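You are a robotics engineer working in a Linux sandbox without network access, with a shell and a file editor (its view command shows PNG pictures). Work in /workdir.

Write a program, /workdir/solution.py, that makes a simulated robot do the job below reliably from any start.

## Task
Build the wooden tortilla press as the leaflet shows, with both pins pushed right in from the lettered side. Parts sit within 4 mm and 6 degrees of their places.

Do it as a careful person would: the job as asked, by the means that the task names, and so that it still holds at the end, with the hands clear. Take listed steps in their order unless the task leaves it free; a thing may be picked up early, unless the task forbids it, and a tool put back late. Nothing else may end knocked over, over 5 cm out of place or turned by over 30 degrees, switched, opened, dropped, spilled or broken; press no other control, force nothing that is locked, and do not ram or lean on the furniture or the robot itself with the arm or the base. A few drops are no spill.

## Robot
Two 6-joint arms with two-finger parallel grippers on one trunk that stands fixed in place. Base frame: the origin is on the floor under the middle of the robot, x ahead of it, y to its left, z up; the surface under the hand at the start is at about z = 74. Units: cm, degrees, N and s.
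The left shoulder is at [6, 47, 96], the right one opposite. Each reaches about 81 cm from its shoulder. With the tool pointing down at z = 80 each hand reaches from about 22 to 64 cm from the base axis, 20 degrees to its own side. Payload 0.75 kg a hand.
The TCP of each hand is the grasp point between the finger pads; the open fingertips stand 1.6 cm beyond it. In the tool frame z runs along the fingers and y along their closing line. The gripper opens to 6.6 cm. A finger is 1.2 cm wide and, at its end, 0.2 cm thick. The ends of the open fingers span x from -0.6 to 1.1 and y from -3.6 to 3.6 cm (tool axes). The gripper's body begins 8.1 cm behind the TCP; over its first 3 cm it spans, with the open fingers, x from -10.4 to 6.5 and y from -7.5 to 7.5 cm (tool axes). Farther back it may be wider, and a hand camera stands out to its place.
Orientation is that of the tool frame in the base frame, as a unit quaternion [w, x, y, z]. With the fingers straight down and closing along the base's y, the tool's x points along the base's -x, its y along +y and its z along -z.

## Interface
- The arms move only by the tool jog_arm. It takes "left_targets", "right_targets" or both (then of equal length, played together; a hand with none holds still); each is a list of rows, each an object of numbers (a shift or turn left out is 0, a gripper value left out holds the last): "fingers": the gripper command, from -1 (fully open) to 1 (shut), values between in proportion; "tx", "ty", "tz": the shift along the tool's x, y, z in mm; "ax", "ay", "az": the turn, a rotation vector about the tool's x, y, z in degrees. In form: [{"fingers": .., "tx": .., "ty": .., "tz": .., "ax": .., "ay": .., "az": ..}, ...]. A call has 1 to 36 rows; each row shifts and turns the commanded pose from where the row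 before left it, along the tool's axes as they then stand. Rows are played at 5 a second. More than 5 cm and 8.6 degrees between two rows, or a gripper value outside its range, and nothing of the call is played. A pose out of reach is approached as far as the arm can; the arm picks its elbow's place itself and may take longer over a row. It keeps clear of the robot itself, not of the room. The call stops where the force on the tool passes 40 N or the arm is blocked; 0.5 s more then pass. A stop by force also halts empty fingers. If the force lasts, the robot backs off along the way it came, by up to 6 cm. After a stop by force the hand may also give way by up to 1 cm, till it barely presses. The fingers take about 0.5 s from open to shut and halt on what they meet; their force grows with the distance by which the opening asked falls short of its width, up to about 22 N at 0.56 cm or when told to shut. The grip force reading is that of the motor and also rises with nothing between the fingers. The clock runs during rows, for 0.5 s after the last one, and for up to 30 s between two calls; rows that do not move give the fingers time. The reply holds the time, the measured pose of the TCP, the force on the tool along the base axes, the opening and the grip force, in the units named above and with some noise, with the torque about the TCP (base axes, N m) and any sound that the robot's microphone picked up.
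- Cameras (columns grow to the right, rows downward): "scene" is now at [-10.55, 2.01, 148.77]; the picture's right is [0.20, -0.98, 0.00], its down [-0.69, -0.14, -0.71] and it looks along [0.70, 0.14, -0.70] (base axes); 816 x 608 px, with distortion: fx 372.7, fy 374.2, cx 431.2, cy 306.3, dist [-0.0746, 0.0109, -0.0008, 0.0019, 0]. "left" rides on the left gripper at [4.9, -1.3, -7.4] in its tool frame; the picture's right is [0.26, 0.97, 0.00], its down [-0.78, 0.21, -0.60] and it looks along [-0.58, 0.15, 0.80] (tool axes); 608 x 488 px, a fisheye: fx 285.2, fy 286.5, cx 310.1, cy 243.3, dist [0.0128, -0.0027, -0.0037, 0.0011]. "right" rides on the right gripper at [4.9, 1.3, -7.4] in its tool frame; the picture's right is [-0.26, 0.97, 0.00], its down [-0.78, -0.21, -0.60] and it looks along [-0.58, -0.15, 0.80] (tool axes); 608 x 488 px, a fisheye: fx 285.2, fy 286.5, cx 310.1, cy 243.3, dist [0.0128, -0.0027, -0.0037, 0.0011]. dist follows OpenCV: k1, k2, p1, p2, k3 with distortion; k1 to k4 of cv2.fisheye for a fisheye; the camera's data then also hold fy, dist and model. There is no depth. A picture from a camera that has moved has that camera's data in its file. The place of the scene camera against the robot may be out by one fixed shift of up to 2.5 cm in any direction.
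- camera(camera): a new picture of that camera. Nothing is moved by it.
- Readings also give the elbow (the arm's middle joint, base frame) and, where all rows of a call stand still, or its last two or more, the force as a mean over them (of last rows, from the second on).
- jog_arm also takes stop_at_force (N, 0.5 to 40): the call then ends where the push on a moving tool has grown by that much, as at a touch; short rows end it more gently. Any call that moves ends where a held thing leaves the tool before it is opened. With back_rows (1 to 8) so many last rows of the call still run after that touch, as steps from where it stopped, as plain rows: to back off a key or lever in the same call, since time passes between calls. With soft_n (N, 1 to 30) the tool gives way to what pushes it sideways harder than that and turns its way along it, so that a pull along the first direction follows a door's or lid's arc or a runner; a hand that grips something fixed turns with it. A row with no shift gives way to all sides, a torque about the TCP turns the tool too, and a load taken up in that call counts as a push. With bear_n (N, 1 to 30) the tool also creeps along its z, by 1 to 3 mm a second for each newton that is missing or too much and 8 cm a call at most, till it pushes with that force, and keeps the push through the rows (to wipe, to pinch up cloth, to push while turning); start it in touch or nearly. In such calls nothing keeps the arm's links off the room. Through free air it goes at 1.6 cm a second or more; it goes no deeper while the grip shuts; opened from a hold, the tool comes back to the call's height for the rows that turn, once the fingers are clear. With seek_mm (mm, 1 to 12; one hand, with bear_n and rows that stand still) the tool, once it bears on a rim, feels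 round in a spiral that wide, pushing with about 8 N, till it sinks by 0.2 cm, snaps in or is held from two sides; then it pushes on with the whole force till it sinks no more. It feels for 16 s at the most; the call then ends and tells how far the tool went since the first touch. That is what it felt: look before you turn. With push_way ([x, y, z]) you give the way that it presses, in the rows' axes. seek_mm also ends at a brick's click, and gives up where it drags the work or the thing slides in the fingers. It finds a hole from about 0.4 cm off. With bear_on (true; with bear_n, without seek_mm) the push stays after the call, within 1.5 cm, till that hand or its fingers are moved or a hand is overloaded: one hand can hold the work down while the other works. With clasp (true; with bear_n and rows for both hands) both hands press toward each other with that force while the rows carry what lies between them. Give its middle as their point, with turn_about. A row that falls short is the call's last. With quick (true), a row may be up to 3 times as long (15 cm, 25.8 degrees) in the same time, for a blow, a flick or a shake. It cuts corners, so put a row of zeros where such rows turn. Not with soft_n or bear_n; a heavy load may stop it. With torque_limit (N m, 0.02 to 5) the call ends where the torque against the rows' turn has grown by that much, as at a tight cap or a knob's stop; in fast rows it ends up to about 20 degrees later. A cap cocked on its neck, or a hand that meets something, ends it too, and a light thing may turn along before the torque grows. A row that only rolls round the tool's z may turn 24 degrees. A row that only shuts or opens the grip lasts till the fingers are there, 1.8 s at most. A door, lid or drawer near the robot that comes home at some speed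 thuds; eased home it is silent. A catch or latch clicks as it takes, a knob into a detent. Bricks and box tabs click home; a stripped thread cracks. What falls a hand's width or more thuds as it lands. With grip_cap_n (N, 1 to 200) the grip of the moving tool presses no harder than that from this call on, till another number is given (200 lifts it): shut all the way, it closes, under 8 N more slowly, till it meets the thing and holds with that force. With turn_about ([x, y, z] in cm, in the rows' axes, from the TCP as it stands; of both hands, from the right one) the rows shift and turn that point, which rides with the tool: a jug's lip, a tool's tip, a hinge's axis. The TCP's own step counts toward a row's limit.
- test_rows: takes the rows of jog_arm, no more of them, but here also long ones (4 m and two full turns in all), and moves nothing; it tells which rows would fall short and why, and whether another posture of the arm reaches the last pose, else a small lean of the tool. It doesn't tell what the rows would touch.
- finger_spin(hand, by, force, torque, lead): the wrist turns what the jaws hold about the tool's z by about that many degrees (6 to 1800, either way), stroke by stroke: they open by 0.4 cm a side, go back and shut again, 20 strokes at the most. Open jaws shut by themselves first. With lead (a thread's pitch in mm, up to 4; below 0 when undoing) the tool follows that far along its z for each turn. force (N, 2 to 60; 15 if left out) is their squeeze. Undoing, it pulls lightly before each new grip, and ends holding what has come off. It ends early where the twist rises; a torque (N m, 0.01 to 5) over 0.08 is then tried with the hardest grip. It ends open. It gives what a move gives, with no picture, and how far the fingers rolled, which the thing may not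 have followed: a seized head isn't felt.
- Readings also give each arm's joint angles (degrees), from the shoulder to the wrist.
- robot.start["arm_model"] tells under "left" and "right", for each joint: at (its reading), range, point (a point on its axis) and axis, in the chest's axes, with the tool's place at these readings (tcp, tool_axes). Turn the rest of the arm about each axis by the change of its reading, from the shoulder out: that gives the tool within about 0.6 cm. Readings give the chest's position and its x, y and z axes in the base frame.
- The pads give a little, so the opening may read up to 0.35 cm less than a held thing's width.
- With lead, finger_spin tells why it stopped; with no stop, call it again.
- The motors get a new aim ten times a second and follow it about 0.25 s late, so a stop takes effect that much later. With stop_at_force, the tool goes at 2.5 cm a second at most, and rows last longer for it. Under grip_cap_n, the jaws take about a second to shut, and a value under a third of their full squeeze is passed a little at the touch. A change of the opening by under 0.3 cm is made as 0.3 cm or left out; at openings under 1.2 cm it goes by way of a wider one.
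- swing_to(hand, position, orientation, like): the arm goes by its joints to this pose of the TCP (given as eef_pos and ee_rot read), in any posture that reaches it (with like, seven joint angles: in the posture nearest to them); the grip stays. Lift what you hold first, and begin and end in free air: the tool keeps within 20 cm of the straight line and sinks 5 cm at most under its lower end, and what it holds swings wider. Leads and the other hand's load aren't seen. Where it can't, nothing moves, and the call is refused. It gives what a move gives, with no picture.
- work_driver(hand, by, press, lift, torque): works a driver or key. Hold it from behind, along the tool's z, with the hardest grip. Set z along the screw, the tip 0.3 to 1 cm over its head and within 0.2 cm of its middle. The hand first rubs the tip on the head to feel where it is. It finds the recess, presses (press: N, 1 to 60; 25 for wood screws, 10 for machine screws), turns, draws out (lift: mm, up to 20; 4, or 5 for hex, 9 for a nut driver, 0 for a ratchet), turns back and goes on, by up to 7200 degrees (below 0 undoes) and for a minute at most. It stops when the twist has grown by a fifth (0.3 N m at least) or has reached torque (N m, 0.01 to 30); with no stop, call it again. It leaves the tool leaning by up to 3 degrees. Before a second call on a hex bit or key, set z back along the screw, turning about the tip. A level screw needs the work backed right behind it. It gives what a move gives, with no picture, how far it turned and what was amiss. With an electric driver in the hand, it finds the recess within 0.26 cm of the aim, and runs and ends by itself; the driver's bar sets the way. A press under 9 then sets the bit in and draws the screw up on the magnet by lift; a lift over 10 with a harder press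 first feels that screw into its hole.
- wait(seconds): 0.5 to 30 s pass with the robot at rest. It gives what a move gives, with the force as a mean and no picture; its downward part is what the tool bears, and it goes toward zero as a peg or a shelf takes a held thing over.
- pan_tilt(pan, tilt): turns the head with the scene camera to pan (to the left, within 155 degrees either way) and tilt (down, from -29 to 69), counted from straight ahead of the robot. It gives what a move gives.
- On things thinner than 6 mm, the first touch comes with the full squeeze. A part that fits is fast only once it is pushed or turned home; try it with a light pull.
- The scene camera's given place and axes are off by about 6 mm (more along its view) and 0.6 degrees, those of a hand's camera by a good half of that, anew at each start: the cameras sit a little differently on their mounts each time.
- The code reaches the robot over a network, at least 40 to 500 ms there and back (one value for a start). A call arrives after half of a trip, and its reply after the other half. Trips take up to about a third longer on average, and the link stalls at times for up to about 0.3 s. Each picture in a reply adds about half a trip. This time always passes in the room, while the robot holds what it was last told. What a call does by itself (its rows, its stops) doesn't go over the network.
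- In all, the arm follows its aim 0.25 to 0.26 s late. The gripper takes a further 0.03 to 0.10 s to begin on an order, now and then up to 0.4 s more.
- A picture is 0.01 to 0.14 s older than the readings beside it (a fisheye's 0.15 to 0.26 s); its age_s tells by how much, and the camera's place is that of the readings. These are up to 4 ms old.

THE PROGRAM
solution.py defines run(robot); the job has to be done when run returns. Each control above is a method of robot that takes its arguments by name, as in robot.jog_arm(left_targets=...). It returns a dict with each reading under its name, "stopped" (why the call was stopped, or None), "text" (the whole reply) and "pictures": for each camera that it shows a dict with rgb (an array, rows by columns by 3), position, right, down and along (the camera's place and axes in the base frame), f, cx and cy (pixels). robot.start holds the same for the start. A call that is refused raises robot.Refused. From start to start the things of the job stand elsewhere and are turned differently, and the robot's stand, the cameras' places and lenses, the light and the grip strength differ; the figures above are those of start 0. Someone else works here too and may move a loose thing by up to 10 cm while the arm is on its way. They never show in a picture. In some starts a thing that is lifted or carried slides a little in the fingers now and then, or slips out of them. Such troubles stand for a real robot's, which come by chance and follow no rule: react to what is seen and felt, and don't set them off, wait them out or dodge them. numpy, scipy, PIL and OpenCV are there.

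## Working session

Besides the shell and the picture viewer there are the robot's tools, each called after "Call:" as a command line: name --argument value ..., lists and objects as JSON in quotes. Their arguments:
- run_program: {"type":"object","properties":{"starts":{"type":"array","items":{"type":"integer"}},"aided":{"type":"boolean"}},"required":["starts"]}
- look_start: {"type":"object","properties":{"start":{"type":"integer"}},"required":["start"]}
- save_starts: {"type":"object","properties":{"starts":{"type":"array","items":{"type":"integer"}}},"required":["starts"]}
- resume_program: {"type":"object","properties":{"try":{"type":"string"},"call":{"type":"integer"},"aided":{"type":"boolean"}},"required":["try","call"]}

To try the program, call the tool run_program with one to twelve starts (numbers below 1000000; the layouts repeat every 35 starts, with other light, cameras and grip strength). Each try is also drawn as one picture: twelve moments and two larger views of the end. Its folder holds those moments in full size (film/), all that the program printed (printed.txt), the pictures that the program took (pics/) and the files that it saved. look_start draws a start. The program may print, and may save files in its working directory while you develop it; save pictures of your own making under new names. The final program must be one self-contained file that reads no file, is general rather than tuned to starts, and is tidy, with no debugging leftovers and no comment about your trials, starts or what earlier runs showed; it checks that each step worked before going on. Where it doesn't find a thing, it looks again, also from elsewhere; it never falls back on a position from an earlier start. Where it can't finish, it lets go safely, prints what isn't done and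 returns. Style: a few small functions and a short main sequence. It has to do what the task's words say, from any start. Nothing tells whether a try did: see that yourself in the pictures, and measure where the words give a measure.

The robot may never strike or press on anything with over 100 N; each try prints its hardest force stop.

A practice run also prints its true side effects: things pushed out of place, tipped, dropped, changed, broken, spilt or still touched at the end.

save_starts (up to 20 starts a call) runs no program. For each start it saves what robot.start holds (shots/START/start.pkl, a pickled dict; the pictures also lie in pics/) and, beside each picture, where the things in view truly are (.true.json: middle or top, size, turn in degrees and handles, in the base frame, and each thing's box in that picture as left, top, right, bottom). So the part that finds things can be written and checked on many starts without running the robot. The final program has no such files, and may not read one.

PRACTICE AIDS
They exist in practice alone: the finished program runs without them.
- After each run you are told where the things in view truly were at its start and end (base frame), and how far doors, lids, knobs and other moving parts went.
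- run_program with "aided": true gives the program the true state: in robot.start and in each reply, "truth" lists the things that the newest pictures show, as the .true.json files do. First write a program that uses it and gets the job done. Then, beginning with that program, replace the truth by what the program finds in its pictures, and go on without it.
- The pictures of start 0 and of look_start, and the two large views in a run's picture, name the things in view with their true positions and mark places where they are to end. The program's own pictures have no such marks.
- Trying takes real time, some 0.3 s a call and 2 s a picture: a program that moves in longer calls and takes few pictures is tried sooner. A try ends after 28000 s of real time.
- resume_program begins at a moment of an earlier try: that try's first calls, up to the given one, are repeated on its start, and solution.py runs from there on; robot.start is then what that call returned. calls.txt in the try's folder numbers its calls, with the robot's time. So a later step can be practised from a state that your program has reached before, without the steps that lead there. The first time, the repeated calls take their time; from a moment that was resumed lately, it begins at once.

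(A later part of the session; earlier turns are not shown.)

```bash
cd /workdir && cat src/e_survey.py src/f_plan.py
```

```text
# ---------------------------------------------------------------- the table as a whole

def pieces_of(things):
    return [piece for thing in things for piece in thing.pieces()]


def find_table(picture):
    """The nearest and the farthest corner of the table top."""
    xs, ys = np.arange(20, 110), np.arange(-80, 85)
    points = put(inv(picture.pose), grid(xs, ys, [TABLE]))
    grey = sample(picture.tones["grey"], picture.pixels(points)) > 0.45
    grey = cv2.morphologyEx(np.uint8(grey & picture.shows(points)).reshape(len(xs), -1), cv2.MORPH_OPEN, np.ones((4, 4)))
    patches = cv2.connectedComponentsWithStats(grey)[2][1:]
    y, x, width, depth, _ = patches[patches[:, 4].argmax()]
    return np.array([[xs[x], ys[y]], [xs[x] + depth, ys[y] + width]])


class World:
    RANK = {"base": 3, "plate": 2, "lever": 2, "tall post": 1, "short post": 1}

    def __init__(self, robot):
        self.robot, self.belief, self.seats = robot, Belief(), make_seats()
        self.arms = [Arm(self, "left"), Arm(self, "right")]
        self.things = [Thing(self.belief, kind) for kind in (
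            "base", "leaflet", "pin rest", "plate", "lever", *["tall post", "short post", "pin"] * 2)]
        self.base, self.site, self.table = self.things[0], None, None
        self.head = self.belief.block([1.5, 1.5, 1.5, 0.5, 0.5, 0.5])

    def look(self, pan):
        """A view from the scene camera."""
        self.robot.pan_tilt(pan=pan, tilt=42)
        picture = Picture(dbg.truth(self.robot.camera(camera="scene"))["pictures"]["scene"])
        self.belief.loosen(self.head, [0.1, 0.1, 0.1, 0.05, 0.05, 0.05])
        if self.table is None:
            self.table = find_table(picture)
        return View(self, picture, lambda x: pose(x[..., self.head][..., :3]) @ picture.pose
                    @ pose(turn=x[..., self.head][..., 3:]))

    def known(self):
        return [t for t in self.things if not t.lost and not getattr(t.carrier, "lost", False)]

    def loose(self, kind=None):
        """The parts of a kind that lie on the table; without a kind, all that may be cleared away."""
        return [t for t in self.known() if t.carrier is None and (t.kind == kind if kind else t.kind in self.RANK)]

    def fixed(self):
        return [t for t in self.known() if t.carrier is None and t.kind not in self.RANK]

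    def obstacles(self, thing):
        """What must not be moved to make way for a thing."""
        return [t for t in self.known() if t is not thing and t.carrier is None
                and self.RANK.get(t.kind, 9) >= self.RANK.get(thing.kind, 0)]

    def work_room(self):
        return [put(self.site, box(*sides, 0, 3).reshape(-1, 3)) for sides in ((-12, 12, -8.5, 8.5), (-17, 17, -5, 5))]

    def relief(self, margin, *without):
        return Relief(pieces_of(t for t in self.known() if t not in without), margin)

    def reliefs(self, *without):
        return [self.relief(margin, *without) for margin in (0.25, 1.5)]


def candidates(view, thing, rest):
    """The spots at which a thing, lying in this way on the table or on the base, best matches its tone."""
    picture, shape, world, to_eye = view.picture, thing.shape, view.world, inv(view.eye())
    step, middle, found = {"pin": 0.5, "leaflet": 2}.get(thing.kind, 1), put(rest, [shape.middle])[0], []
    cells = grid(*(np.arange(*ends, step) for ends in world.table.T + [(2, 0), (4, -4)]), [0.0])
    cells[:, 2] = Relief(pieces_of(t for t in world.known() if t is world.base), 0).height(cells) + middle[2]
    middles = put(to_eye, cells)
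    ok = sample(cv2.blur(picture.tones[shape.tone], (5, 5)), picture.pixels(middles)) > 0.3
    ok[ok] = picture.shows(middles[ok], view.others(thing))
    for tile in np.unique(cells[ok] // 15, axis=0):
        here = ok & (cells // 15 == tile).all(1)
        band = 0.9 * step * picture.data["f"] / norm(middles[here][0])
        for yaw in range(0, 360, 12):
            poses = pose(cells[here], (0, 0, yaw)) @ pose(-middle) @ rest
            scores = picture.contrast(shape, to_eye @ poses, band=band)
            found.append((scores.max(), poses[scores.argmax()]))
    return [T for _, T in sorted(found, key=lambda f: -f[0])[:10]]


def match(view, thing, T):
    """Draws a thing onto the picture from a rough pose on the table: how well it then fits, and its pose."""
    to_eye, others, axes = inv(view.eye()), view.others(thing), np.kron(np.eye(2), T[:3, :3])
    prior = axes.T @ np.diag(np.square(lying(0.8, 8))) @ axes
    edges, error, _ = snap(view.picture, thing.shape, to_eye @ T, prior, others, np.zeros(6), (2.5, 1.5, 1))
    T = T @ pose6(error)
    tone = view.picture.contrast(thing.shape, (to_eye @ T)[None], others, 2)[0]
    return (edges + tone) / 2, T


def find(view, thing, enough):
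    """Searches the whole table for a thing; the base keeps its lettered side."""
    found = [(score - 0.05 * min(i, 1), T) for i, rest in enumerate(RESTS[thing.kind])
             for score, T in (match(view, thing, T) for T in candidates(view, thing, rest))]
    score, T = max(found, key=lambda f: f[0], default=(0, None))
    dbg.found(view, thing, found)  #D
    if score > enough * (0.6 if thing.kind == "leaflet" else 1):
        turned = thing.kind == "base" and thing.anchor is not None and T[:3, 0] @ thing.pose()[:3, 0] < 0
        thing.settle(T @ about("z", 180 * turned), lying(5, 10))
        thing.lost = not view.measure(thing, enough=0.3, wide=False)


def lettering(view):
    """How much more the base's -y side looks lettered than its +y side: the label is lighter than the wood."""
    T, evidence = inv(view.eye()) @ view.world.base.pose(), 0
    for side in -1, 1:
        label, ends = (put(T, grid(xs, [8.52 * side], [0.9, 1.4, 1.9])) for xs in (range(-5, 6), (-11, -10, -9, 9, 10, 11)))
        seen = [p[view.picture.shows(p, view.others(view.world.base))] for p in (label, ends)]
        if min(map(len, seen)) > 5 and unit(-label.mean(0)) @ T[:3, 1] * side > 0.3:
            light, dark = (sample(view.picture.colours, view.picture.pixels(p))[:, 0].mean() + 4 for p in seen)
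            dbg.log("  label", side, np.log(light / dark), unit(-label.mean(0)) @ T[:3, 1] * side)  #D
            evidence -= side * np.clip(np.log(light / dark) - 0.3, -0.3, 0.3)
    return evidence


# ---------------------------------------------------------------- choosing hands, grasps and places

def grasps(centres, yaws, leans=range(-50, 51, 5)):
    """Tool poses on a thing that put the pads at a centre: every centre with every yaw and lean."""
    centre, yaw, lean = grid(range(len(centres)), yaws, leans).T
    return pose(np.array(centres)[centre]) @ about("z", yaw) @ about("y", lean) @ DOWN @ pose((-0.4, 0, 0))


LIFTS = {
    "short post": grasps([(0, 0, 6.2)], [0, 90]),
    "tall post": grasps([(0, 0, 9.0)], [0, 90]),
    "plate": grasps([(-0.7, 0, 4.3)], [0, 180]),
    "lever": grasps([(1.9, 0, 2.0)], [0, 180]),
    "pin": grasps([(-1.4, 0, 0.7)], [0, 180]),
}
DRAGS = {
    "base": grasps([(x, 0, 3.2) for x in (-10.6, 10.6)], [0, 180], range(-30, 31, 15)),
    "plate": grasps([(x, 0, 4.3) for x in (-7, -1, 4)], [0, 180], range(-40, 41, 20)),
    "lever": grasps([(x, 0, 2.0) for x in (-4, 3, 10)], [0, 180], range(-40, 41, 20)),
}
ALIKE = {"short post": about("z", [0, 180]), "tall post": about("z", [0, 180]), "plate": about("z", [0]),
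         "lever": about("z", [0]), "pin": about("x", range(-45, 46, 15))}


def width_in(grasp, kind):
    """How wide a thing is between the fingers."""
    if kind.endswith("post"):
        return 2.2 if abs(grasp[1, 1]) > 0.7 else 3.2
    return 2.2 if kind == "pin" else 3.9


def effort(arm, tools, mass=0.0, reliefs=(), opening=OPEN):
    """The cost of having the tool at these poses; infinite where it can't be done."""
    slant = 1 + tools[..., 2, 2]
    cost = strain(arm.joints(tools), mass) + 3 * slant ** 2 + 0.5 * slant
    for relief, penalty in zip(reliefs, (np.inf, 0.5)):
        ok = np.isfinite(cost)
        cost[ok] += np.where(relief.gap(tools[ok], hand_points(opening)) < 0.1, penalty, 0)
    return cost


class Seat:
    """A place in the press: the part's pose in the base's frame, the way out, and where it must meet an opening."""

    def __init__(self, name, kind, side, at, out, gates, before):
        self.name, self.kind, self.side, self.at, self.gates, self.part = name, kind, side, at, gates, None
        self.tries = 0
        self.out, self.outside = np.array(out, float), pose(np.multiply(out, gates[0] + 1))
        self.tools = at @ ALIKE[kind][:, None] @ LIFTS[kind]
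        stand = on_table(50, 0, 0)
        relief = Relief([put(stand @ s.at, piece) for s in before for piece in SHAPES[s.kind].pieces], 0.25)
        clear = relief.gap(stand @ self.tools, hand_points(width_in(LIFTS[kind][0], kind) + 1)) > 0.1
        behind = {"plate": (1, 0, 0), "lever": (-1, 0, 0)}.get(kind, out)
        self.cost = np.where(clear, 1 - unit(np.cross(self.tools[..., :3, 1], (0, 0, -1))) @ behind, np.inf)

    def place_cost(self, arm, site, some=np.s_[:, :]):
        """The cost of each way of putting the part in, with the base at the site."""
        return self.cost[some] + sum(effort(arm, site @ shift @ self.tools[some], MASS[self.kind])
                                     for shift in (np.eye(4), self.outside))

    def fault(self):
        """How far the part is from its place, as a share of the 0.4 cm and 6 degrees that are allowed."""
        T, shape = inv(self.part.carrier.pose()) @ self.part.pose(), self.part.shape
        shift = (put(T, [shape.middle]) - put(self.at, [shape.middle]))[0]
        if self.kind == "pin":
            shift[1] = min(shift[1], 0)
        axes = abs((T[:3, :3] * self.at[:3, :3]).sum(0))[:1 if self.kind == "pin" else 3]
        return max(norm(shift) / 0.4, np.degrees(np.arccos(min(*axes, 1))) / 6)

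    def run_in(self):
        """The room that the part needs on its way in, in the base's frame."""
        corners = put(self.at, SHAPES[self.kind].corners)
        return np.vstack([corners, put(self.outside, corners)])


def make_seats():
    """The leaflet's steps; the pins come from the lettered side, which is the base's -y."""
    posts = [(f"{kind} {n}", kind, -end, pose((9.8 * end, y, 1.2)), (end, 0, 0), [3.8])
             for kind, end in (("short post", -1), ("tall post", 1)) for n, y in ((1, 3.15), (2, -3.15))]
    pins = [(f"pin {n}", "pin", -1, pose((x, -4.25, z), (0, 0, 90)), (0, -1, 0), [9, 6.8, 2.7])
            for n, x, z in ((1, -9.8, 6.5), (2, 9.8, 9.3))]
    plate = "plate", "plate", 1, pose((0, 0, 2.8)), (0, 0, 1), [8.5, 5.7, 3.5]
    lever = "lever", "lever", -1, pose((-1.55, 0, 8.0)), (0, 0, 1), [3.3]
    seats = []
    for step in *posts, plate, pins[0], lever, pins[1]:
        seats.append(Seat(*step, seats))
    return seats


def pick_cost(world, arm, thing, poses, holds):
    """The cost of lifting a thing at these poses, for each of its alike poses and each hold."""
    tools = poses[..., None, None, :, :] @ ALIKE[thing.kind][:, None] @ holds
    opening, reliefs = width_in(LIFTS[thing.kind][-1], thing.kind) + 2, world.reliefs(thing)
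    return sum(effort(arm, shift @ tools, MASS[thing.kind], reliefs, opening) for shift in pose([(0, 0, 0), (0, 0, 4)]))


def choose(world, thing, seat):
    """The cheapest way to bring a thing to a seat: cost, arm, grasp, and its pose in the seat."""
    ways = []
    for arm in world.arms:
        pick = pick_cost(world, arm, thing, thing.pose(), LIFTS[thing.kind])
        place = seat.place_cost(arm, world.base.pose())
        hold = (pick.min(0) + place.min(0)).argmin()
        grasp = ALIKE[thing.kind][pick[:, hold].argmin()] @ LIFTS[thing.kind][hold]
        goal = seat.tools[place[:, hold].argmin(), hold] @ inv(grasp)
        ways.append((pick[:, hold].min() + place[:, hold].min(), arm, grasp, goal))
    return min(ways, key=lambda way: way[0])


def readiness(world, thing, poses):
    """For each pose of a part, the cost of bringing it from there to its seat."""
    seat = next(s for s in world.seats if s.kind == thing.kind and s.part is None)
    costs = []
    for arm in world.arms:
        place = seat.place_cost(arm, world.site).min(0)
        best = np.argsort(place)[:6]
        if np.isfinite(place[best[0]]):
            costs.append((pick_cost(world, arm, thing, poses, LIFTS[thing.kind][best]).min(1) + place[best]).min(1))
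    return np.min(costs + [np.full(len(poses), np.inf)], 0)


def site_cost(world, poses):
    """For each pose of the base, the cost of the steps that remain."""
    cost, fixed = np.zeros(len(poses)), Relief(pieces_of(world.fixed()), 1.5)
    for seat in sorted((s for s in world.seats if s.part is None), key=lambda s: s.kind != "plate"):
        arm, ok = world.arms[seat.side < 0], np.isfinite(cost)
        usable = np.isfinite(seat.cost) & (seat.cost < 1.5) & (np.arange(seat.cost.shape[1]) % 21 % 2 == 0)
        ways = seat.place_cost(arm, poses[ok, None], usable)
        for pin in world.loose("pin")[:seat.kind == "pin"]:
            ways += pick_cost(world, arm, pin, pin.pose(), LIFTS["pin"]).min(0)[np.nonzero(usable)[1]].clip(0, 5)
        blocked = fixed.gap(poses[ok], seat.run_in()) < 0
        cost[ok] += np.where(blocked, np.inf, ways.min(1, initial=np.inf)) * (0.5 if "post" in seat.kind else 1)
    return cost


def footprint(thing):
    """Points a little above the table that cover what the thing stands on."""
    low, high = thing.shape.corners.min(0), thing.shape.corners.max(0)
    return grid(*(np.linspace(a, b, int((b - a) / 2.5) + 2) for a, b in zip(low[:2], high[:2])), [0.5])


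def spots_round(thing):
    """A grid of shifts and turns of a thing on the table, with its present pose in the middle."""
    T, shifts = thing.pose(), np.arange(-28, 29, 2)
    steps = grid(shifts, shifts, np.arange(-195, 196, 15))
    return on_table(*(steps + (T[0, 3], T[1, 3], heading(T))).T).reshape(29, 29, 27, 4, 4)


def covers(poses, points, pieces, margin):
    return Relief(pieces, margin).gap(poses, points) < 0


def stands_safely(world, thing, poses):
    """Whether a thing's middle part is well inside the table's edges."""
    points = put(poses, 0.4 * footprint(thing))[..., :2]
    return ((points > world.table[0] + 2.5) & (points < world.table[1] - 2.5)).all((-1, -2))


def rest_cost(world, thing, poses, keep_out):
    """The cost of leaving a thing at each of these poses."""
    points, hard = footprint(thing), pieces_of(world.obstacles(thing))
    ok = stands_safely(world, thing, poses) & ~covers(poses, points, hard, 1) & ~covers(poses, points, keep_out, 2)
    cost = np.full(ok.shape, np.inf)
    cost[ok] = site_cost(world, poses[ok]) if thing is world.base else readiness(world, thing, poses[ok]).clip(0, 9)
    cost[ok] += 0.5 * covers(poses[ok], points, hard, 3)
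    return cost + (0 if thing is world.base else covers(poses, points, world.work_room(), 3))


STEP_COST = 0.03 * norm(grid(*[[-1, 0, 1]] * 3) * (1, 1, 1.5), axis=1).reshape(3, 3, 3)


def spread(total, cost):
    """The least costs of reaching each node of a grid, from initial costs and the cost of passing a node."""
    for _ in range(80):
        before, total = total, np.minimum(total, grey_erosion(total, structure=-STEP_COST, mode="nearest") + cost)
        if (total == before).all():
            break
    return total


def trace_back(total, node):
    route, padded = [node], np.pad(total, 1, constant_values=np.inf)
    while total[node] > 0:
        near = padded[tuple(slice(i, i + 3) for i in node)] + np.where(STEP_COST > 0, STEP_COST, np.inf)
        node = tuple(np.add(node, np.unravel_index(near.argmin(), near.shape)) - 1)
        route.append(node)
    return route[::-1]


def passing_cost(world, thing, spots):
    """The cost of sliding a thing through each pose; lighter parts can be cleared away first."""
    points, hard = footprint(thing), world.obstacles(thing)
    cost = np.where(stands_safely(world, thing, spots), 0.0, 3)
    cost += 4 * covers(spots, points, pieces_of(hard), 0.25) + 0.5 * covers(spots, points, pieces_of(hard), 1.5)
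    for other in world.loose():
        if other is not thing and other not in hard:
            cost += (0.05 if "post" in other.kind else 0.25) * covers(spots, points, other.pieces(), 1.5)
    return cost


def plan_drag(world, thing, keep_out):
    """The next drag toward the best spot for a thing: arm, grasp and route. None if it lies well as it is."""
    spots, here = spots_round(thing), (14, 14, 13)
    rest, passing = rest_cost(world, thing, spots, keep_out), passing_cost(world, thing, spots)
    onward = np.minimum(rest, 0.7 + spread(rest, passing))
    if not np.isfinite(onward[here]):
        raise Trouble(f"there is no good place for the {thing.kind}")
    dbg.log("plan", thing.kind, "here", rest[here], "best", rest.min(), "onward", onward[here])  #D
    if rest[here] < onward[here] + 0.3:
        return None
    start, reliefs = np.full(rest.shape, np.inf), world.reliefs(thing)
    start[here], best = 0, (np.inf, None, None, None)
    for arm in world.arms:
        first = effort(arm, thing.pose() @ DRAGS[thing.kind], 0, reliefs, 5.5)
        for i in np.argsort(first)[:min(6, np.isfinite(first).sum())]:
            holding = effort(arm, spots @ DRAGS[thing.kind][i], 0, [world.relief(0.5, *world.loose())], 4)
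            total = spread(start, passing + 0.03 * holding)
            total_on = np.where(onward < onward[here] - 0.15, total + onward + 0.3 * first[i], np.inf)
            if total_on.min() < best[0]:
                end = np.unravel_index(total_on.argmin(), total.shape)
                best = total_on.min(), arm, DRAGS[thing.kind][i], np.array([spots[n] for n in trace_back(total, end)])
    if thing is world.base:
        world.site = spots[np.unravel_index((rest + spread(start, passing)).argmin(), rest.shape)]
    return best[1:]


def plan_hop(world, thing, keep_out):
    """How to lift a small part to a better spot: arm, grasp and that spot."""
    spots = spots_round(thing)[::2, ::2, 1:-2:2].reshape(-1, 4, 4)
    rest = rest_cost(world, thing, spots, keep_out + pieces_of(t for t in world.loose() if t is not thing))
    best = (np.inf,)
    for arm in world.arms:
        pick = pick_cost(world, arm, thing, thing.pose(), LIFTS[thing.kind])
        for i in np.argsort(pick, None)[:4]:
            alike, hold = np.unravel_index(i, pick.shape)
            grasp = ALIKE[thing.kind][alike] @ LIFTS[thing.kind][hold]
            cost = pick[alike, hold] + rest + 2 * effort(arm, spots @ grasp, 0, world.reliefs(thing), 4.5)
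            cost += 0.01 * norm(spots[:, :3, 3] - thing.pose()[:3, 3], axis=1)
            if cost.min() < best[0]:
                best = cost.min(), arm, grasp, spots[cost.argmin()]
    if not best[1:]:
        raise Trouble(f"the {thing.kind} can't be moved to a better place")
    return best[1:]


def arm_points(arm, tools):
    """Points on the hand and along the forearm, for each of these tool poses."""
    wrist = put(tools, [(0, 0, -HAND)])
    forearm = wrist + np.linspace(0, 0.4, 5)[:, None] * ((6, 47 * arm.side, 130) - wrist)
    return np.concatenate([put(tools, hand_points(OPEN)), put(tools, [(0, 0, -17)]), forearm], -2)


def vantage(arm, points, azimuth, busy=()):
    """A tool pose from which the camera sees these points, clear of the other hand at its busy poses."""
    turn, height, distance, aside = grid(np.arange(0, 360, 15), [20, 35, 50], [21, 26, 32], [20, 32]).T
    eyes = pose(points.mean(0)) @ about("z", turn + 180) @ about("y", height) @ pose(np.outer(distance, (-1, 0, 0)))
    tools = eyes @ about("y", aside - 90) @ DOWN @ pose(-arm.mount[:3, 3])
    cost = strain(arm.joints(tools)) + 1 - np.cos(np.radians(turn - azimuth)) + 0.05 * distance + 0.01 * abs(height - 35)
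    cost[arm.world.relief(2).gap(tools, hand_points(OPEN)) < 2] = np.inf
    solids = [(t.shape, t.pose()) for t in arm.world.known()] + [s for T in busy for s in arm.other().solids(T)]
    other = arm_points(arm.other(), np.array([arm.other().pose(), *busy])).reshape(-1, 3)
    for i in np.argsort(cost)[:120]:
        hidden = np.any([shape.hides(put(inv(T) @ eyes[i], [(0, 0, 0)])[0], put(inv(T), points)) for shape, T in solids], 0)
        near = cdist(arm_points(arm, tools[i]), other).min()
        cost[i] += 4 * hidden.mean() + (np.inf if near < 7 else 0.1 * max(12 - near, 0)) - 100
    return tools[cost.argmin()] if cost.min() < 0 else None


def plan_rake(world, thing):
    """Where to hook shut fingers over the far edge of a bar that is out of reach: arm, first and last tool pose."""
    top, ends = (5.2, (-9, 4)) if thing.kind == "plate" else (2.4, (-11, 11))
    points = put(thing.pose(), grid(np.linspace(*ends, 12), [0], [top - 1.1]))
    across, best = thing.pose()[:3, 1], (np.inf,)
    for arm in world.arms:
        outward = unit((points - (6, 47 * arm.side, 0)) * (1, 1, 0))
        tips = pose(points + 3.2 * np.sign(outward @ across)[:, None] * across)
        facing = about("z", np.degrees(np.arctan2(outward[:, 1], outward[:, 0])))
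        first = tips @ facing @ about("y", [[-25], [-35], [-45]]) @ DOWN @ pose((-0.4, 0, -1.58))
        last = pose(-7 * outward) @ first
        cost = sum(effort(arm, tools, 0, world.reliefs(thing), 0) for tools in (first, last))
        if cost.min() < best[0]:
            i = np.unravel_index(cost.argmin(), cost.shape)
            best = cost[i], arm, first[i], last[i]
    if not best[1:]:
        raise Trouble(f"the {thing.kind} is out of reach")
    return best[1:]
```

```bash
cd /workdir && cat src/g_job.py; cat dbg.py; cat build.py ed.py
```

```text
# ---------------------------------------------------------------- looking

def check(view, thing, enough=0.7):
    """Measures a thing on the table, searching wider if need be; it counts as lost if it isn't near its place."""
    doubts = [lying(0.1, 0.4), lying(1, 4), lying(1, 40)][:2 + ("post" in thing.kind)]
    thing.lost = not any(view.measure(thing, doubt, enough) for doubt in doubts)


def see(view, thing, enough=0.7):
    if thing.carrier is None:
        check(view, thing, enough)
    else:
        see_press([view], [thing])
    if thing.lost:
        raise Trouble(f"the {thing.kind} is not where it was")


def see_held(view, arm):
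    for doubt in (0.04, 0.02, 0.04, 0.2, 0.5, 0.2), (0.5, 0.1, 0.5, 2, 8, 2):
        if view.measure(arm.load, doubt, 0.62) or view.share_seen(arm.load) < 0.4:
            return
    raise Trouble(f"the {arm.load.kind} is not in the hand as it should be")


def see_press(views, parts=()):
    """Measures the base and these parts of it, as far as they show."""
    base = views[0].world.base
    for shift, turn, share in (0.07, 0.3, 0.04), (1, 4, 0.15):
        base.loosen(lying(shift, turn))
        if sum(view.measure(t, enough=0.65) for view in views for t in (base, *parts) if view.share_seen(t) > share):
            return
    base.lost = True
    raise Trouble("the base is not where it was")


def go_and_see(arm, points, azimuth, busy=()):
    """Takes the camera to where it sees these points, if there is such a place."""
    T = vantage(arm, points, azimuth, busy)
    dbg.log("vantage", arm.name, T if T is None else six(T @ DOWN))  #D
    if T is not None:
        arm.grip(OPEN)
        arm.travel(T)
    return T is not None


def take_stock(view, enough):
    """Checks the things on the table that are in view, and searches for those that are lost."""
    world = view.world
    for thing in world.known():
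        if thing.carrier is None and thing.kind != "leaflet" and view.share_seen(thing) > 0.45:
            check(view, thing, 0.65)
    for thing in world.things:
        if thing.lost:
            for other in world.known():
                view.picture.blank(other.shape, inv(view.eye()) @ other.pose())
            find(view, thing, enough)


def views_of_table(world):
    """Views from the head, then from the hands."""
    yield world.look(0)
    for arm, azimuth in itertools.product(world.arms, (180, 90)):
        for y in 10, 35:
            if go_and_see(arm, grid([32, 52], arm.side * (y + np.array([-10, 10])), [TABLE + 9]), arm.side * azimuth):
                yield arm.look()
        arm.park()
    yield from map(world.look, (25, -25))


def survey(world):
    """Makes sure where all things are."""
    for enough in 0.74, 0.6:
        for arm in world.arms:
            arm.park()
        for view in views_of_table(world):
            take_stock(view, enough)
            if not any(thing.lost for thing in world.things):
                return
    raise Trouble("can't find: " + ", ".join(thing.kind for thing in world.things if thing.lost))


def get_bearings(world):
    """Each hand looks at the base from two sides, which tells the lettered side and the errors of its arm."""
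    base, evidence = world.base, 0
    for arm in world.arms:
        arm.other().park()
        for azimuth in 180, 80 * arm.side:
            if go_and_see(arm, put(base.pose(), grid([-12, 0, 12], [-8.5, 0, 8.5], [3])), azimuth):
                view = arm.look()
                see(view, base)
                for thing in world.known():
                    if thing.kind not in ("base", "leaflet") and view.share_seen(thing) > 0.7:
                        check(view, thing)
                evidence += lettering(view)
    if abs(evidence) < 0.15:
        raise Trouble("can't tell the lettered side")
    base.anchor = base.anchor @ about("z", 180 * (evidence < 0))
    world.site = base.pose()


# ---------------------------------------------------------------- handling

def take_hold(arm, thing, grasp):
    width, planned = width_in(grasp, thing.kind), thing.pose()
    arm.other().park()
    arm.grip(OPEN)
    arm.travel(pose((0, 0, 6)) @ planned @ grasp)
    see(arm.look(), thing)
    change = six(inv(planned) @ thing.pose())
    if norm(change[:3]) > 1.5 or norm(change[3:]) > 12:
        raise Trouble(f"the {thing.kind} lies otherwise than it seemed")
    arm.slide(pose((0, 0, 3.5)) @ thing.pose() @ grasp)
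    see(arm.look(), thing, 0.62)
    arm.grip(width + (1.4 if thing.kind == "base" else 2))
    arm.reach(pose((0, 0, 3.2)) @ thing.pose() @ grasp, 0.2)
    arm.reach(thing.pose() @ grasp, 0.15, tries=3)
    arm.grip(0)
    dbg.log("gripped", thing.kind, arm.opening, width)  #D
    if not width - 0.5 < arm.opening < width + 0.3:
        raise Trouble(f"the fingers missed the {thing.kind}")


def pick(arm, thing, grasp, lift=3.5):
    take_hold(arm, thing, grasp)
    arm.origin = thing.pose()
    thing.settle(thing.pose(), (0.2, 0.15, 0.2, 1, 2, 1.5), arm, (0, 0, 0))
    arm.load, arm.mass = thing, MASS[thing.kind] * (lift > 0)
    if lift:
        arm.slide(pose((0, 0, lift)) @ arm.pose(), 1.2)
    arm.belief.loosen(arm.slack, 5 * arm.mass * arm.SLACK)
    see_held(arm.look(), arm)


def release(arm):
    arm.grip(min(arm.opening + 1.2, OPEN))
    arm.slide(pose((0, 0, 4.5)) @ arm.pose(), 1.2)


def let_go(arm, T, doubt, carrier=None):
    """Hands the weight over to what is below, opens and withdraws; the thing is expected to stay at T."""
    thing, arm.load, mass, arm.mass = arm.load, None, arm.mass, 0
    if mass > 0.1:
        arm.slide(arm.pose(), free=False)
    arm.belief.loosen(arm.slack, 5 * mass * arm.SLACK)
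    thing.settle(T, doubt, carrier)
    release(arm)


def carry_to(arm, T):
    """The tool pose that puts the held thing at T."""
    return T @ inv(arm.load.pose()) @ arm.pose()


def set_down(arm, spot):
    thing = arm.load
    arm.travel(carry_to(arm, pose((0, 0, 2.5)) @ spot))
    see_held(arm.look(), arm)
    arm.reach(carry_to(arm, pose((0, 0, 1)) @ spot), 0.2)
    arm.slide(carry_to(arm, pose((0, 0, -0.2)) @ spot), 0.4, False)
    let_go(arm, spot, lying(0.3, 2))
    see(arm.look(), thing)


def drag(arm, thing, grasp, route):
    """Slides a thing along a route, a stretch at a time, while it follows the hand."""
    take_hold(arm, thing, grasp)
    steps = six(inv(route[:-1]) @ route[1:])
    route = np.vstack([route[1:-1] @ pose6((steps[1:] - steps[:-1]) / 4), route[-1:]])
    for start in range(0, len(route), 4):
        stretch = [arm.pose(), *(pose((0, 0, 0.15)) @ route[start:start + 4] @ grasp)]
        arm.follow(arm.joints(np.vstack([between(a, b) for a, b in zip(stretch, stretch[1:])])), 1.0, False)
        thing.settle(flat(arm.pose() @ inv(grasp)), lying(0.4, 4), pivot=arm.pose()[:3, 3] * (1, 1, 0) + (0, 0, TABLE))
        see(arm.look(), thing, 0.6)
        slip = six(inv(thing.pose() @ grasp) @ arm.pose())
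        dbg.log("  slip", slip)  #D
        if norm(slip[:3]) > 1.5 or norm(slip[3:]) > 12:
            break
    arm.slide(thing.pose() @ grasp, free=False)
    release(arm)
    thing.settle(flat(thing.pose()), lying(0.5, 2))
    see(arm.look(), thing)


def rake(world, thing):
    """Pulls a bar nearer with shut fingers."""
    arm, first, last = plan_rake(world, thing)
    before = thing.pose()
    arm.other().park()
    arm.travel(pose((0, 0, 5)) @ first)
    arm.grip(OPEN)
    see(arm.look(), thing)
    arm.grip(0)
    first, last = thing.pose() @ inv(before) @ np.array([first, last])
    arm.reach(pose((0, 0, 2)) @ first, 0.3)
    arm.slide(first, 0.5, False)
    arm.slide(last, 0.7, False)
    arm.slide(pose((0, 0, 5)) @ arm.pose())
    arm.grip(OPEN)
    thing.settle(pose(0.4 * (last - first)[:3, 3]) @ thing.pose(), lying(2, 15))
    see(arm.look(), thing)


def make_room(world, room, *without):
    """Clears away the lighter parts that stand in these convex pieces."""
    lighter = [t for t in world.loose() if t not in without and t not in world.obstacles(without[0])]
    blocking = [t for t in lighter if covers(t.pose(), footprint(t), room, 1.25)]
    for thing in sorted(blocking, key=lambda t: world.RANK[t.kind]):
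        relocate(world, thing, room)
    return bool(blocking)


def relocate(world, thing, keep_out=()):
    """Brings a thing to a spot that suits the steps to come, outside the keep-out pieces."""
    keep_out = list(keep_out)
    if thing.kind not in DRAGS:
        arm, grasp, spot = plan_hop(world, thing, keep_out)
        dbg.log("hop", thing.kind, arm.name, thing.pose()[:2, 3], spot[:2, 3])  #D
        pick(arm, thing, grasp)
        return set_down(arm, spot)
    for _ in range(10):
        plan = plan_drag(world, thing, keep_out)
        if plan is None:
            return
        arm, grasp, route = plan
        if arm is None:
            dbg.log("rake", thing.kind)  #D
            rake(world, thing)
        elif not make_room(world, [put(T, thing.shape.corners) for T in route], thing):
            dbg.log("drag", thing.kind, arm.name, six(grasp @ DOWN), *[np.r_[T[:2, 3], heading(T)] for T in route[[0, -1]]], len(route))  #D
            drag(arm, thing, grasp, route)
    raise Trouble(f"the {thing.kind} did not get to a good place")


# ---------------------------------------------------------------- putting a part in

class Insertion:
    """A held part on its way into its seat."""

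    def __init__(self, arm, seat, goal):
        self.arm, self.seat, self.goal, self.base = arm, seat, goal, arm.world.base
        self.watched, self.nudge = False, np.zeros(3)
        near = [s for s in arm.world.seats[:4] if s.part and "post" not in seat.kind
                and (seat.kind == "plate" or s.at[0, 3] * (1 if seat.kind == "lever" else seat.at[0, 3]) > 0)]
        self.posts = [s.part for s in near]
        self.guides = near[1:2] if seat.kind == "pin" else near[:2]
        self.nose = np.array({"plate": (-9.8, 0, 3.7), "lever": (11.35, 0, 1.3), "pin": (9, 0, 0)}.get(seat.kind, (0, 0, 0.8)))

    def target(self, distance):
        """Where the part should be at this distance from home, in line with the holes of the posts as they stand."""
        shift = distance * self.seat.out + self.nudge
        for seat in self.guides:
            hole = [(0, 0, SHAPES[seat.kind].corners[:, 2].max() - 2)]
            off = put(inv(self.base.pose()) @ seat.part.pose(), hole)[0] - put(seat.at, hole)[0]
            shift = shift + off * (1, 1, 0) / len(self.guides)
        return self.base.pose() @ pose(shift + (0, 0, 0.1 * ("post" in self.seat.kind))) @ self.goal

    def miss(self):
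        """How far the part's nose still is from home, and how far beside its way."""
        off = (put(self.arm.load.pose(), [self.nose]) - put(self.target(0), [self.nose]))[0] @ self.base.pose()[:3, :3]
        return off @ self.seat.out, norm(np.cross(off, self.seat.out))

    def call_watcher(self):
        """Brings the other hand's camera to where it sees the part meet the posts."""
        arm, seat, base = self.arm, self.seat, self.base.pose()
        busy = [carry_to(arm, self.target(distance)) for distance in (0, seat.gates[0] / 2, seat.gates[0] + 3)]
        tops = [put(p.pose(), grid([-1.7, 1.7], [-1.2, 1.2], [p.shape.corners[:, 2].max() - 1])) for p in self.posts]
        noses = put(self.target(seat.gates[0]), self.nose + grid(*[[-2.1, 2.1]] * 3))
        azimuth = heading(base) + (-50 if arm.side > 0 else 210)
        self.watched = go_and_see(arm.other(), np.vstack([*tops, noses]), azimuth, busy)

    def look(self):
        views = [self.arm.look()]
        see_held(views[0], self.arm)
        for post in self.posts:
            post.loosen((0.03, 0.02, 0.005, 0.1, 0.1, 0.1))
        views += [self.arm.other().look()] if self.watched else []
        see_press(views[::-1], self.posts)
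        for view in views[1:]:
            view.measure(self.arm.load, enough=0.62)
        dbg.state(self)  #D

    def line_up(self, distance):
        for attempt in range(5):
            ahead, beside = self.miss()
            if beside < 0.07 + 0.02 * attempt and distance - 0.2 < ahead < distance + 0.6:
                return
            nose = put(inv(self.arm.pose()) @ self.arm.load.pose(), [self.nose])[0]
            self.arm.reach(carry_to(self.arm, self.target(np.clip(ahead, distance, distance + 0.2))), 0.09, nose, 4)
            self.look()

    def advance(self, distance):
        """Moves the part on, and tells how far it fell short."""
        self.arm.slide(carry_to(self.arm, self.target(distance)), 0.5, False)
        self.look()
        return self.miss()[0] - distance

    def pass_gate(self, gate):
        """Lines the part up before an opening and moves it in; backs off and tries again where it catches."""
        across = np.array([1.0, 0, 0] if self.seat.kind == "pin" or gate > 5 else [0, 1.0, 0])
        for aside in 0, 0, 0.1, -0.1, 0, 0.2, -0.2, 0.1, -0.1:
            self.nudge = aside * across
            self.line_up(gate + 0.4)
            if self.advance(gate - 0.9) < 0.6:
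                return
            dbg.log("  CAUGHT", self.seat.name, gate)  #D
            self.advance(gate + 0.7)
        raise Trouble(f"{self.seat.name} does not go in")

    def push_home(self):
        """Goes the rest of the way; a post is kept to the outer wall of its slot, which leaves most room between."""
        self.advance(1.2)
        if "post" in self.seat.kind:
            self.nudge = np.array([0, 0.04 * self.seat.at[1, 3], -0.05])
        for beyond in 0.1, 0.25, 0.4, 0.6:
            if self.advance(-beyond) - beyond < 0.12:
                return


    def leave(self):
        """Lets go of the part in its seat, and sees how it sits."""
        arm, seat = self.arm, self.seat
        self.nudge, seat.part = np.array([0, 0, -0.1 * ("post" in seat.kind)]), arm.load
        let_go(arm, self.target(max(self.miss()[0], 0)), (0.15, 0.12, 0.03, 0.3, 0.3, 1.2), self.base)
        see_press([arm.look()] + ([arm.other().look()] if self.watched else []), [seat.part] + self.posts)
        dbg.seated(arm.world, seat, self.goal)  #D

    def run(self):
        """Goes through the openings that are still ahead; if that fails, backs out or leaves the part half in."""
        try:
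            if self.posts:
                self.call_watcher()
            self.look()
            for gate in self.seat.gates:
                if self.miss()[0] > gate - 0.5:
                    self.pass_gate(gate)
            self.push_home()
        except Trouble as trouble:
            print(trouble)
            dbg.log("TROUBLE", trouble)  #D
            if self.miss()[0] > self.seat.gates[0] - 1 or self.arm.holds() and self.seat.kind != "pin":
                if self.arm.holds():
                    self.arm.slide(pose(self.base.pose()[:3, :3] @ self.seat.out * (self.seat.gates[0] + 1.5 - self.miss()[0])) @ self.arm.pose(), 0.7, False)
                raise Trouble(f"{self.seat.name} is not in") from None
        self.leave()


def fetch(world, seat):
    """Clears the way to a seat and finds the handiest part for it, bringing it within reach if need be."""
    room = [put(world.base.pose(), seat.run_in())] if "post" in seat.kind else []
    thing = min(world.loose(seat.kind),
                key=lambda t: choose(world, t, seat)[0] - 2 * covers(t.pose(), footprint(t), room, 1.25))
    make_room(world, room, world.base, thing)
    if thing.kind in DRAGS or not np.isfinite(choose(world, thing, seat)[0]):
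        relocate(world, thing)
    return thing


def assemble(world, seat):
    """Puts a part into a seat, or takes hold again of the one that isn't quite home."""
    thing = seat.part or fetch(world, seat)
    cost, arm, grasp, goal = choose(world, thing, seat)
    dbg.log("choose", seat.name, cost, arm.name, thing.pose()[:3, 3], six(grasp @ DOWN), six(goal))  #D
    seat.tries += seat.part is not None
    if not np.isfinite(cost):
        raise Trouble(f"{seat.name} is out of reach")
    pick(arm, thing, grasp, 0 if seat.part else 3.5)
    insertion = Insertion(arm, seat, goal)
    if seat.part is None:
        arm.travel(carry_to(arm, insertion.target(seat.gates[0] + 1.6)))
    seat.part = None
    insertion.run()


def empty_hands(world):
    """Puts back what a hand still holds, and withdraws."""
    for arm in world.arms:
        try:
            if arm.holds():
                set_down(arm, arm.origin)
        except Trouble as trouble:
            print(trouble)
        if arm.load:
            arm.load.settle(arm.load.pose(), lying(1, 5))
            arm.load.lost, arm.load, arm.mass = True, None, 0
        release(arm)


def next_step(world):
    """Does what comes next; False if nothing is left to do."""
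    survey(world)
    if world.site is None:
        get_bearings(world)
        return True
    seat = next((s for s in world.seats if s.part is None or s.fault() > 0.7 and s.tries < 2), None)
    if seat is None:
        return False
    if not any(s.part for s in world.seats):
        relocate(world, world.base)
    world.site = world.base.pose()
    assemble(world, seat)
    return True


def run(robot):
    dbg.start(robot)  #D
    world = World(robot) if robot.start["time"] < 1 else dbg.restore(robot)  #D
    troubles = 0
    while troubles < 12:
        try:
            dbg.checkpoint(world)  #D
            if not next_step(world):
                break
        except Trouble as trouble:
            print(trouble)
            dbg.log("TROUBLE", trouble)  #D
            troubles += 1
            empty_hands(world)
    for arm in world.arms:
        arm.park()
    left = [seat.name for seat in world.seats if seat.part is None or seat.fault() > 1]
    print("Not done: " + ", ".join(left) if left else "The press is built.")
    dbg.finish(world)  #D
import numpy as np,cv2,pickle,os,sys,time
np.set_printoptions(precision=2,suppress=True,linewidth=200)
S=None; N=[0]; T0=time.time(); TRUTH=[]; NOW=[0.]; SAVE=True; REC=[]
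def log(*a):
    with open('log.txt','a') as f: print('%6.1f'%NOW[0],*[('%.2f'%x if isinstance(x,(float,np.floating)) else x) for x in a],file=f)
def start(robot):
    global S
    S=type('S',(),sys._getframe(1).f_globals); os.makedirs('d',exist_ok=True)
def truth(r):
    global TRUTH,PREV
    PREV=TRUTH; TRUTH=r.get('truth') or []; return r
PREV=[]
def true_rel(world,things):
    # true middles in the true base's frame, less the believed ones' seats
    al=TRUTH+PREV; b=[t for t in al if 'base' in t['name']]
    if not b: return ''
    B=S.on_table(b[0]['centre'][0],b[0]['centre'][1],b[0]['yaw'])
    if B[:3,0]@world.base.pose()[:3,0]<0: B=B@S.about('z',180)
    out=[]
    for th in things:
        m=S.put(th.pose(),[th.shape.middle])[0]; c=[t for t in al if th.kind.split()[0] in t['name'] and 'rest' not in t['name']]
        if not c: continue
        t=min(c,key=lambda t:np.linalg.norm(m-t['centre']))
        if np.linalg.norm(m-t['centre'])>2.5: continue
        p=S.put(np.linalg.inv(B),[t['centre']])[0]; q=S.put(np.linalg.inv(world.base.pose()),[m])[0]
        out.append('%s %.2f %.2f %.2f (e %.2f %.2f %.2f) y%.0f t%s'%(th.kind[:2],*p,*(q-p),(t['yaw']-S.heading(B)+45)%90-45,t['tilt']))
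    return ' | '.join(out)
def true_pose(t):
    n=t['name']; x,y,z=t['centre']; T=S.on_table(x,y,t['yaw'])
    for k in('base','short','tall','plate','lever','leaflet','pin rest'):
        if k in n:
            T[2,3]=z-t['size'][2]/2
            if k=='plate': T=T@S.pose((1.7,0,0))
            if k=='leaflet': T=T@S.about('z',90)@S.pose((-9.65,0,0))
            return k+' post'*(k in('short','tall')),T
    if n=='wooden pin': T=T@S.about('z',90)@S.pose((-3.35,0,0)); T[2,3]=z; return 'pin',T
    return None,None
def seed(world,r,lying):
    for t in r['truth']:
        k,T=true_pose(t); free=[x for x in world.things if x.kind==k and x.anchor is None]
        if free: free[0].settle(T,lying(0.5,2))
def flush():
    if REC:
        v=REC.pop(); im=v.im
        if im.shape[1]==2*608: im=np.ascontiguousarray(im[::-1,::-1])
        for i,t in enumerate(v.notes): cv2.putText(im,t,(5,25+25*i),0,0.8,(0,255,255),2)
        cv2.imwrite('d/%03d.jpg'%v.n,im,[1,88])
def view(v):
    flush(); v.n=N[0]; N[0]+=1; v.notes=['%d t=%.0f'%(v.n,NOW[0])]; REC.append(v)
    v.im=cv2.resize((255*(v.picture.data['rgb'][...,::-1]/255.)**0.7).astype(np.uint8),None,fx=2,fy=2,interpolation=cv2.INTER_CUBIC)
def dots(v,shape,T,others,col):
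    for p in (v.picture.outline(shape,T,others)[0]+.5)*2-.5: cv2.circle(v.im,(int(p[0]*8),int(p[1]*8)),9,col,-1,cv2.LINE_AA,3)
def fitted(v,thing,T,error,cov,score,enough):
    o=v.others(thing); dots(v,thing.shape,T@S.pose6(error),o,(0,255,0) if score>=enough else (0,0,255))
    if score<enough: dots(v,thing.shape,T,o,(255,128,0))
    v.notes.append('%s %.2f'%(thing.kind,score))
    log('      pic',v.n,thing.kind,score,'n',len(v.picture.outline(thing.shape,T,o)[0]),'e',error,'sd',np.sqrt(np.diag(cov)))
    if SAVE: pickle.dump(dict(data=v.picture.data,table=v.picture.table_colour,kind=thing.kind,T=T,error=error,score=score,prior=sys._getframe(1).f_locals.get('prior'),
        others=[(next((k for k,s in S.SHAPES.items() if s is sh),None) or sh.corners[0][1]*-2,U) for sh,U in o]),open('d/%03d_%d.pkl'%(v.n,len(v.notes)-1),'wb')) if score<0.8 else None
    flush(); REC.append(v)
def moved(arm,r):
    NOW[0]=r['time']
    if r['stopped']: log('STOPPED',r['stopped'],r[arm.name+'_contact_force'])
    s=[l for l in r['text'].split('\n') if any(w in l for w in('sound','thud','click','heard','microphone'))]
    if s: log('SOUND',s)
    arm.force=np.array(r[arm.name+'_contact_force'])
def finish(world):
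    flush()
    for a in world.arms: log(a.name,'offsets',world.belief.x[a.offsets],np.sqrt(np.diag(world.belief.P))[a.offsets],'bias',a.bias.ravel())
    log('real s',time.time()-T0)
def followed(arm,last,free):
    e=arm.q-last
    if abs(e).max()>1.2 or np.linalg.norm(arm.force)>28: log('    lag',arm.name,e,'F',arm.force,'q',np.round(arm.q))
def state(ins):
    B=ins.base.pose(); a,b=ins.miss(); e=S.six(np.linalg.inv(ins.target(0))@ins.arm.load.pose())
    off=(S.put(ins.arm.load.pose(),[ins.nose])-S.put(ins.target(0),[ins.nose]))[0]@B[:3,:3]+ins.nudge
    g=[(np.linalg.inv(B)@s.part.pose())[:2,3] for s in ins.guides]
    log('    true',true_rel(ins.arm.world,[ins.arm.load]+[s.part for s in ins.arm.world.seats if s.part and s.part is not ins.arm.load and ins.seat.kind!='plate' and 'post' not in ins.seat.kind and (s.part in ins.posts or s.kind in('plate','lever'))]))
    log('    at',off,np.round(e[3:],1),'base',np.r_[B[:2,3],S.heading(B)],*g)
def seated(world,seat,goal):
    B=np.linalg.inv(world.base.pose()); T=B@seat.part.pose()
    log('SEATED',seat.name,T[:3,3]-goal[:3,3],np.round(S.six(np.linalg.inv(goal)@T)[3:],1))
def checkpoint(world):
    r=world.robot; world.robot=None
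    for a in world.arms: a.robot=None
    def plain(o):
        return {k:v for k,v in o.__dict__.items() if k not in('belief','world','shape','carrier','load','part','tools','cost','robot')}
    obj=world.things+world.arms
    st=dict(x=world.belief.x,P=world.belief.P,things=[plain(t) for t in world.things],arms=[plain(a) for a in world.arms],
        carriers=[None if t.carrier is None else obj.index(t.carrier) for t in world.things],parts=[None if s.part is None else obj.index(s.part) for s in world.seats],
        world={k:v for k,v in world.__dict__.items() if isinstance(v,(np.ndarray,float,int))})
    world.robot=r
    for a in world.arms: a.robot=r
    q=np.round(np.r_[world.arms[0].q,world.arms[1].q],2)
    os.makedirs('/workdir/tmp/ck',exist_ok=True); pickle.dump(st,open('/workdir/tmp/ck/%s_%.1f.pkl'%(os.getcwd().split('start')[-1],NOW[0]),'wb')); log('CHECKPOINT')
def restore(robot):
    import glob
    t=robot.start['time']
    if t<1: return None
    fs=glob.glob('/workdir/tmp/ck/%s_*.pkl'%os.getcwd().split('start')[-1]); f=min(fs,key=lambda f:abs(float(f[:-4].split('_')[-1])-t)); st=pickle.load(open(f,'rb'))
    NOW[0]=t; log('restored',f)
    st0=robot.start; r=robot.wait(seconds=0.5); r['pictures']={c:robot.camera(camera=c)['pictures'][c] for c in('left','right')}
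    class Shim:
        start=r
    w=S.World(Shim); w.robot=robot; obj=w.things+w.arms
    for o,d in zip(obj,st['things']+st['arms']): o.__dict__.update(d)
    for a in w.arms: a.robot=robot; a.read(r)
    for t,c in zip(w.things,st['carriers']): t.carrier=None if c is None else obj[c]
    for s,p in zip(w.seats,st['parts']): s.part=None if p is None else obj[p]
    w.belief.x,w.belief.P=st['x'],st['P']; w.__dict__.update(st['world'])
    return w
def nearest_truth(kind,T):
    best=None
    for t in TRUTH:
        k,U=true_pose(t)
        if k==kind:
            m=S.SHAPES[k].middle; d=(S.put(T,[m])-S.put(U,[m]))[0]; a=S.heading(T)-S.heading(U); per=180 if k in('base','pin rest') or 'post' in k else 360
            r=np.r_[d,(a+per/2)%per-per/2]
            if best is None or np.linalg.norm(d)<np.linalg.norm(best[:3]): best=r
    return best
def found(view,thing,best):
    if not best: return log('  find',thing.kind,'nothing')
    best=sorted(best,key=lambda b:-b[0]); m=thing.shape.middle; p=lambda T:S.put(T,[m])[0]
    far=[b[0] for b in best if np.linalg.norm(p(b[1])-p(best[0][1]))>3]
    log('  find',thing.kind,best[0][0],'next',far[0] if far else 0.,'at',np.round(p(best[0][1]),1),'up %.1f'%best[0][1][2,2],'yaw %.0f'%S.heading(best[0][1]),'err',nearest_truth(thing.kind,best[0][1]))
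import glob,re,sys
s=''.join(open(f).read() for f in sorted(glob.glob('/workdir/src/[a-z]_*.py')))
if 'final' in sys.argv:
    s=''.join(l for l in s.splitlines(True) if not l.rstrip().endswith('#D'))
    s=re.sub(r'dbg\.truth\((.*?\))\)',r'\1',s)
    assert 'dbg' not in s
else:
    s=s.replace('import cv2\n','import os; os.environ["OMP_NUM_THREADS"]=os.environ["OPENBLAS_NUM_THREADS"]="1"; import sys; sys.path.insert(0,"/workdir"); import dbg\nimport cv2\n',1)
open('/workdir/solution.py','w').write(s); print(len(s.splitlines()),'lines')
def sub(f,a,b):
    f='/workdir/src/'+f; s=open(f).read(); assert s.count(a)==1,(f,s.count(a),a); open(f,'w').write(s.replace(a,b))
def cut(f,a,b,new):
    f='/workdir/src/'+f; s=open(f).read(); i=s.index(a); j=s.index(b,i+1) if b else len(s); open(f,'w').write(s[:i]+new+s[j:])
A,B,C,D,E,F,G='a_geom.py b_vision.py c_world.py d_arm.py e_survey.py f_plan.py g_job.py'.split()
```

```bash
cd /workdir && cp -r src src_018 && sed -n 1,30p t35.py && cat t34.py && ls runs/020_start50/pics | head -8 && nproc
```

```text
import solution as S, pickle, glob, numpy as np, sys
from numpy.linalg import inv,norm
np.set_printoptions(precision=2,suppress=True,linewidth=200)
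def feats(r):
    q=r['q']; el,wr,tl=S.radii(q); s,e,ro,p=np.radians([q[1],q[2],q[3],q[4]])
    msh=(0.9*(el+wr)+0.4*tl-85)/30; mel=(0.9*(wr-el)+0.4*(tl-el)-20)/15
    mro=np.sin(s+e)*np.sin(p)*np.sin(ro); mpi=np.sin(s+e)*np.cos(p)*np.cos(ro)**0+np.cos(s+e)*np.sin(p)*np.cos(ro)
    mpi=np.sin(s+e)*np.cos(p)*np.cos(ro)+np.cos(s+e)*np.sin(p)
    return dict(grav=np.array([0,msh,mel,mro,mpi,0]),drift=r['drift'],scale=(q-[-30*r['side'],45,70,0,65,0])/60,sin=np.sin(np.radians(q)),cos=np.cos(np.radians(q)),
      sgn=np.array([0,0,np.tanh(3*(mel+1.33)),np.tanh(8*mro),np.tanh(8*mpi),0]))
def solve(D,models,slack,mount=0):
    rec=[r for r in D['rec'] if r['ms']]; nt=len(D['things']); nm=len(models)+2; n0=6*nt+12*nm; N=n0+6*len(rec); x=np.zeros(N)
    sig=np.r_[np.tile([3,3,.03,.15,.15,10],nt),np.tile(np.r_[[3.]*6,np.array([.2]*3+[.6]*3)*mount+1e-4,[1.]*6*len(models)],2),np.tile(slack,len(rec))]
    for it in range(3):
        H=np.diag(1/sig**2); g=-x/sig**2; chi=0
        for i,r in enumerate(rec):
            a=int(r['side']<0); F=feats(r); o=6*nt+6*nm*a
            for k,U,c in r['ms']:
                idx=np.r_[6*k:6*k+6,o:o+6*nm,n0+6*i:n0+6*i+6]
                X=x[idx]+np.vstack([np.zeros(len(idx)),1e-3*np.eye(len(idx))])
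                q=r['q']+X[:,6:12]+sum(X[:,18+6*j:24+6*j]*F[m] for j,m in enumerate(models))
                E=S.forward(r['side'],q)@S.pose6(X[:,-6:])@D['mounts'][a]@S.pose6(X[:,12:18])
                e=S.six(inv(U)@inv(E)@D['things'][k]@S.pose6(X[:,:6])); J=(e[1:]-e[0]).T/1e-3; W=inv(c*2+np.diag([.03**2]*3+[.1**2]*3))
                m=e[0]@W@e[0]; w=1/(1+m/30) if it else 1; W=W*w
                H[np.ix_(idx,idx)]+=J.T@W@J; g[idx]-=J.T@W@e[0]; chi+=30*np.log(1+m/30)
        dx=np.linalg.solve(H,g); x+=dx
    ev=chi+(x**2/sig**2).sum()+np.linalg.slogdet(H)[1]+2*np.log(sig).sum()
    return ev,x[n0:].reshape(-1,6),x[6*nt:n0].reshape(2,nm,6),rec
if __name__=='__main__':
    Ds=[pickle.load(open(f,'rb')) for f in sorted(glob.glob('runs/020*/cal.pkl'))]
import pickle,sys,os,time,numpy as np,glob
import solution as S, dbg
from multiprocessing import Pool
def cases():
    for s in range(35,47):
        d=pickle.load(open(f'/workdir/runs/017_start{s}/scene.pkl','rb'))
        yield f'{s}a',d['start'],d['scene']; yield f'{s}b',d['start'],d['scene2']
    for f in sorted(glob.glob('/workdir/runs/008_start*')):
        s=f.split('start')[-1]; L=pickle.load(open(f+'/log.pkl','rb'))
        r=[x for x in L if x[0]=='scene'][0] if isinstance(L[0],tuple) else [x for x in L if x['tag']=='scene'][0]
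        yield f'{s}c',pickle.load(open(f'/workdir/shots/{s}/start.pkl','rb')),r[3]
def one(c):
    name,st,r=c; os.makedirs(f'/workdir/tmp/sv/{name}/d',exist_ok=True); os.chdir(f'/workdir/tmp/sv/{name}'); open('log.txt','w'); dbg.S=S; dbg.SAVE=False; dbg.N[0]=0
    class R:
        start=st
        def pan_tilt(**k): pass
        def camera(**k): return r
    w=S.World(R); t=time.time(); v=w.look(0)
    S.take_stock(v,0.74); S.lettering(v)
    dbg.flush()
    out=f"{name} {time.time()-t:.0f}s "; sc=[l.split("next") for l in open("log.txt") if " find " in l]; sc=iter([(a.split()[-1]+">"+b.split()[0]) if 1 else 0 for a,b in [x if len(x)==2 else ("0","0") for x in sc]])
    for th in w.things:
        e=None if th.lost else dbg.nearest_truth(th.kind,th.pose())
        out+=th.kind[:2]+" "+next(sc).replace("0.","")+(' LOST' if th.lost else ' ?' if e is None else ' %.1f/%.0f'%(np.linalg.norm(e[:3]),e[3]))+' | '
    return out
if __name__=='__main__':
    cs=[c for c in cases() if len(sys.argv)<2 or c[0] in sys.argv]
    with Pool(os.cpu_count()) as p:
        for o in p.imap(one,cs): print(o,flush=True)
000_left.json
000_left.png
000_right.json
000_right.png
000_scene.json
000_scene.png
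007_scene.json
007_scene.png
2
```

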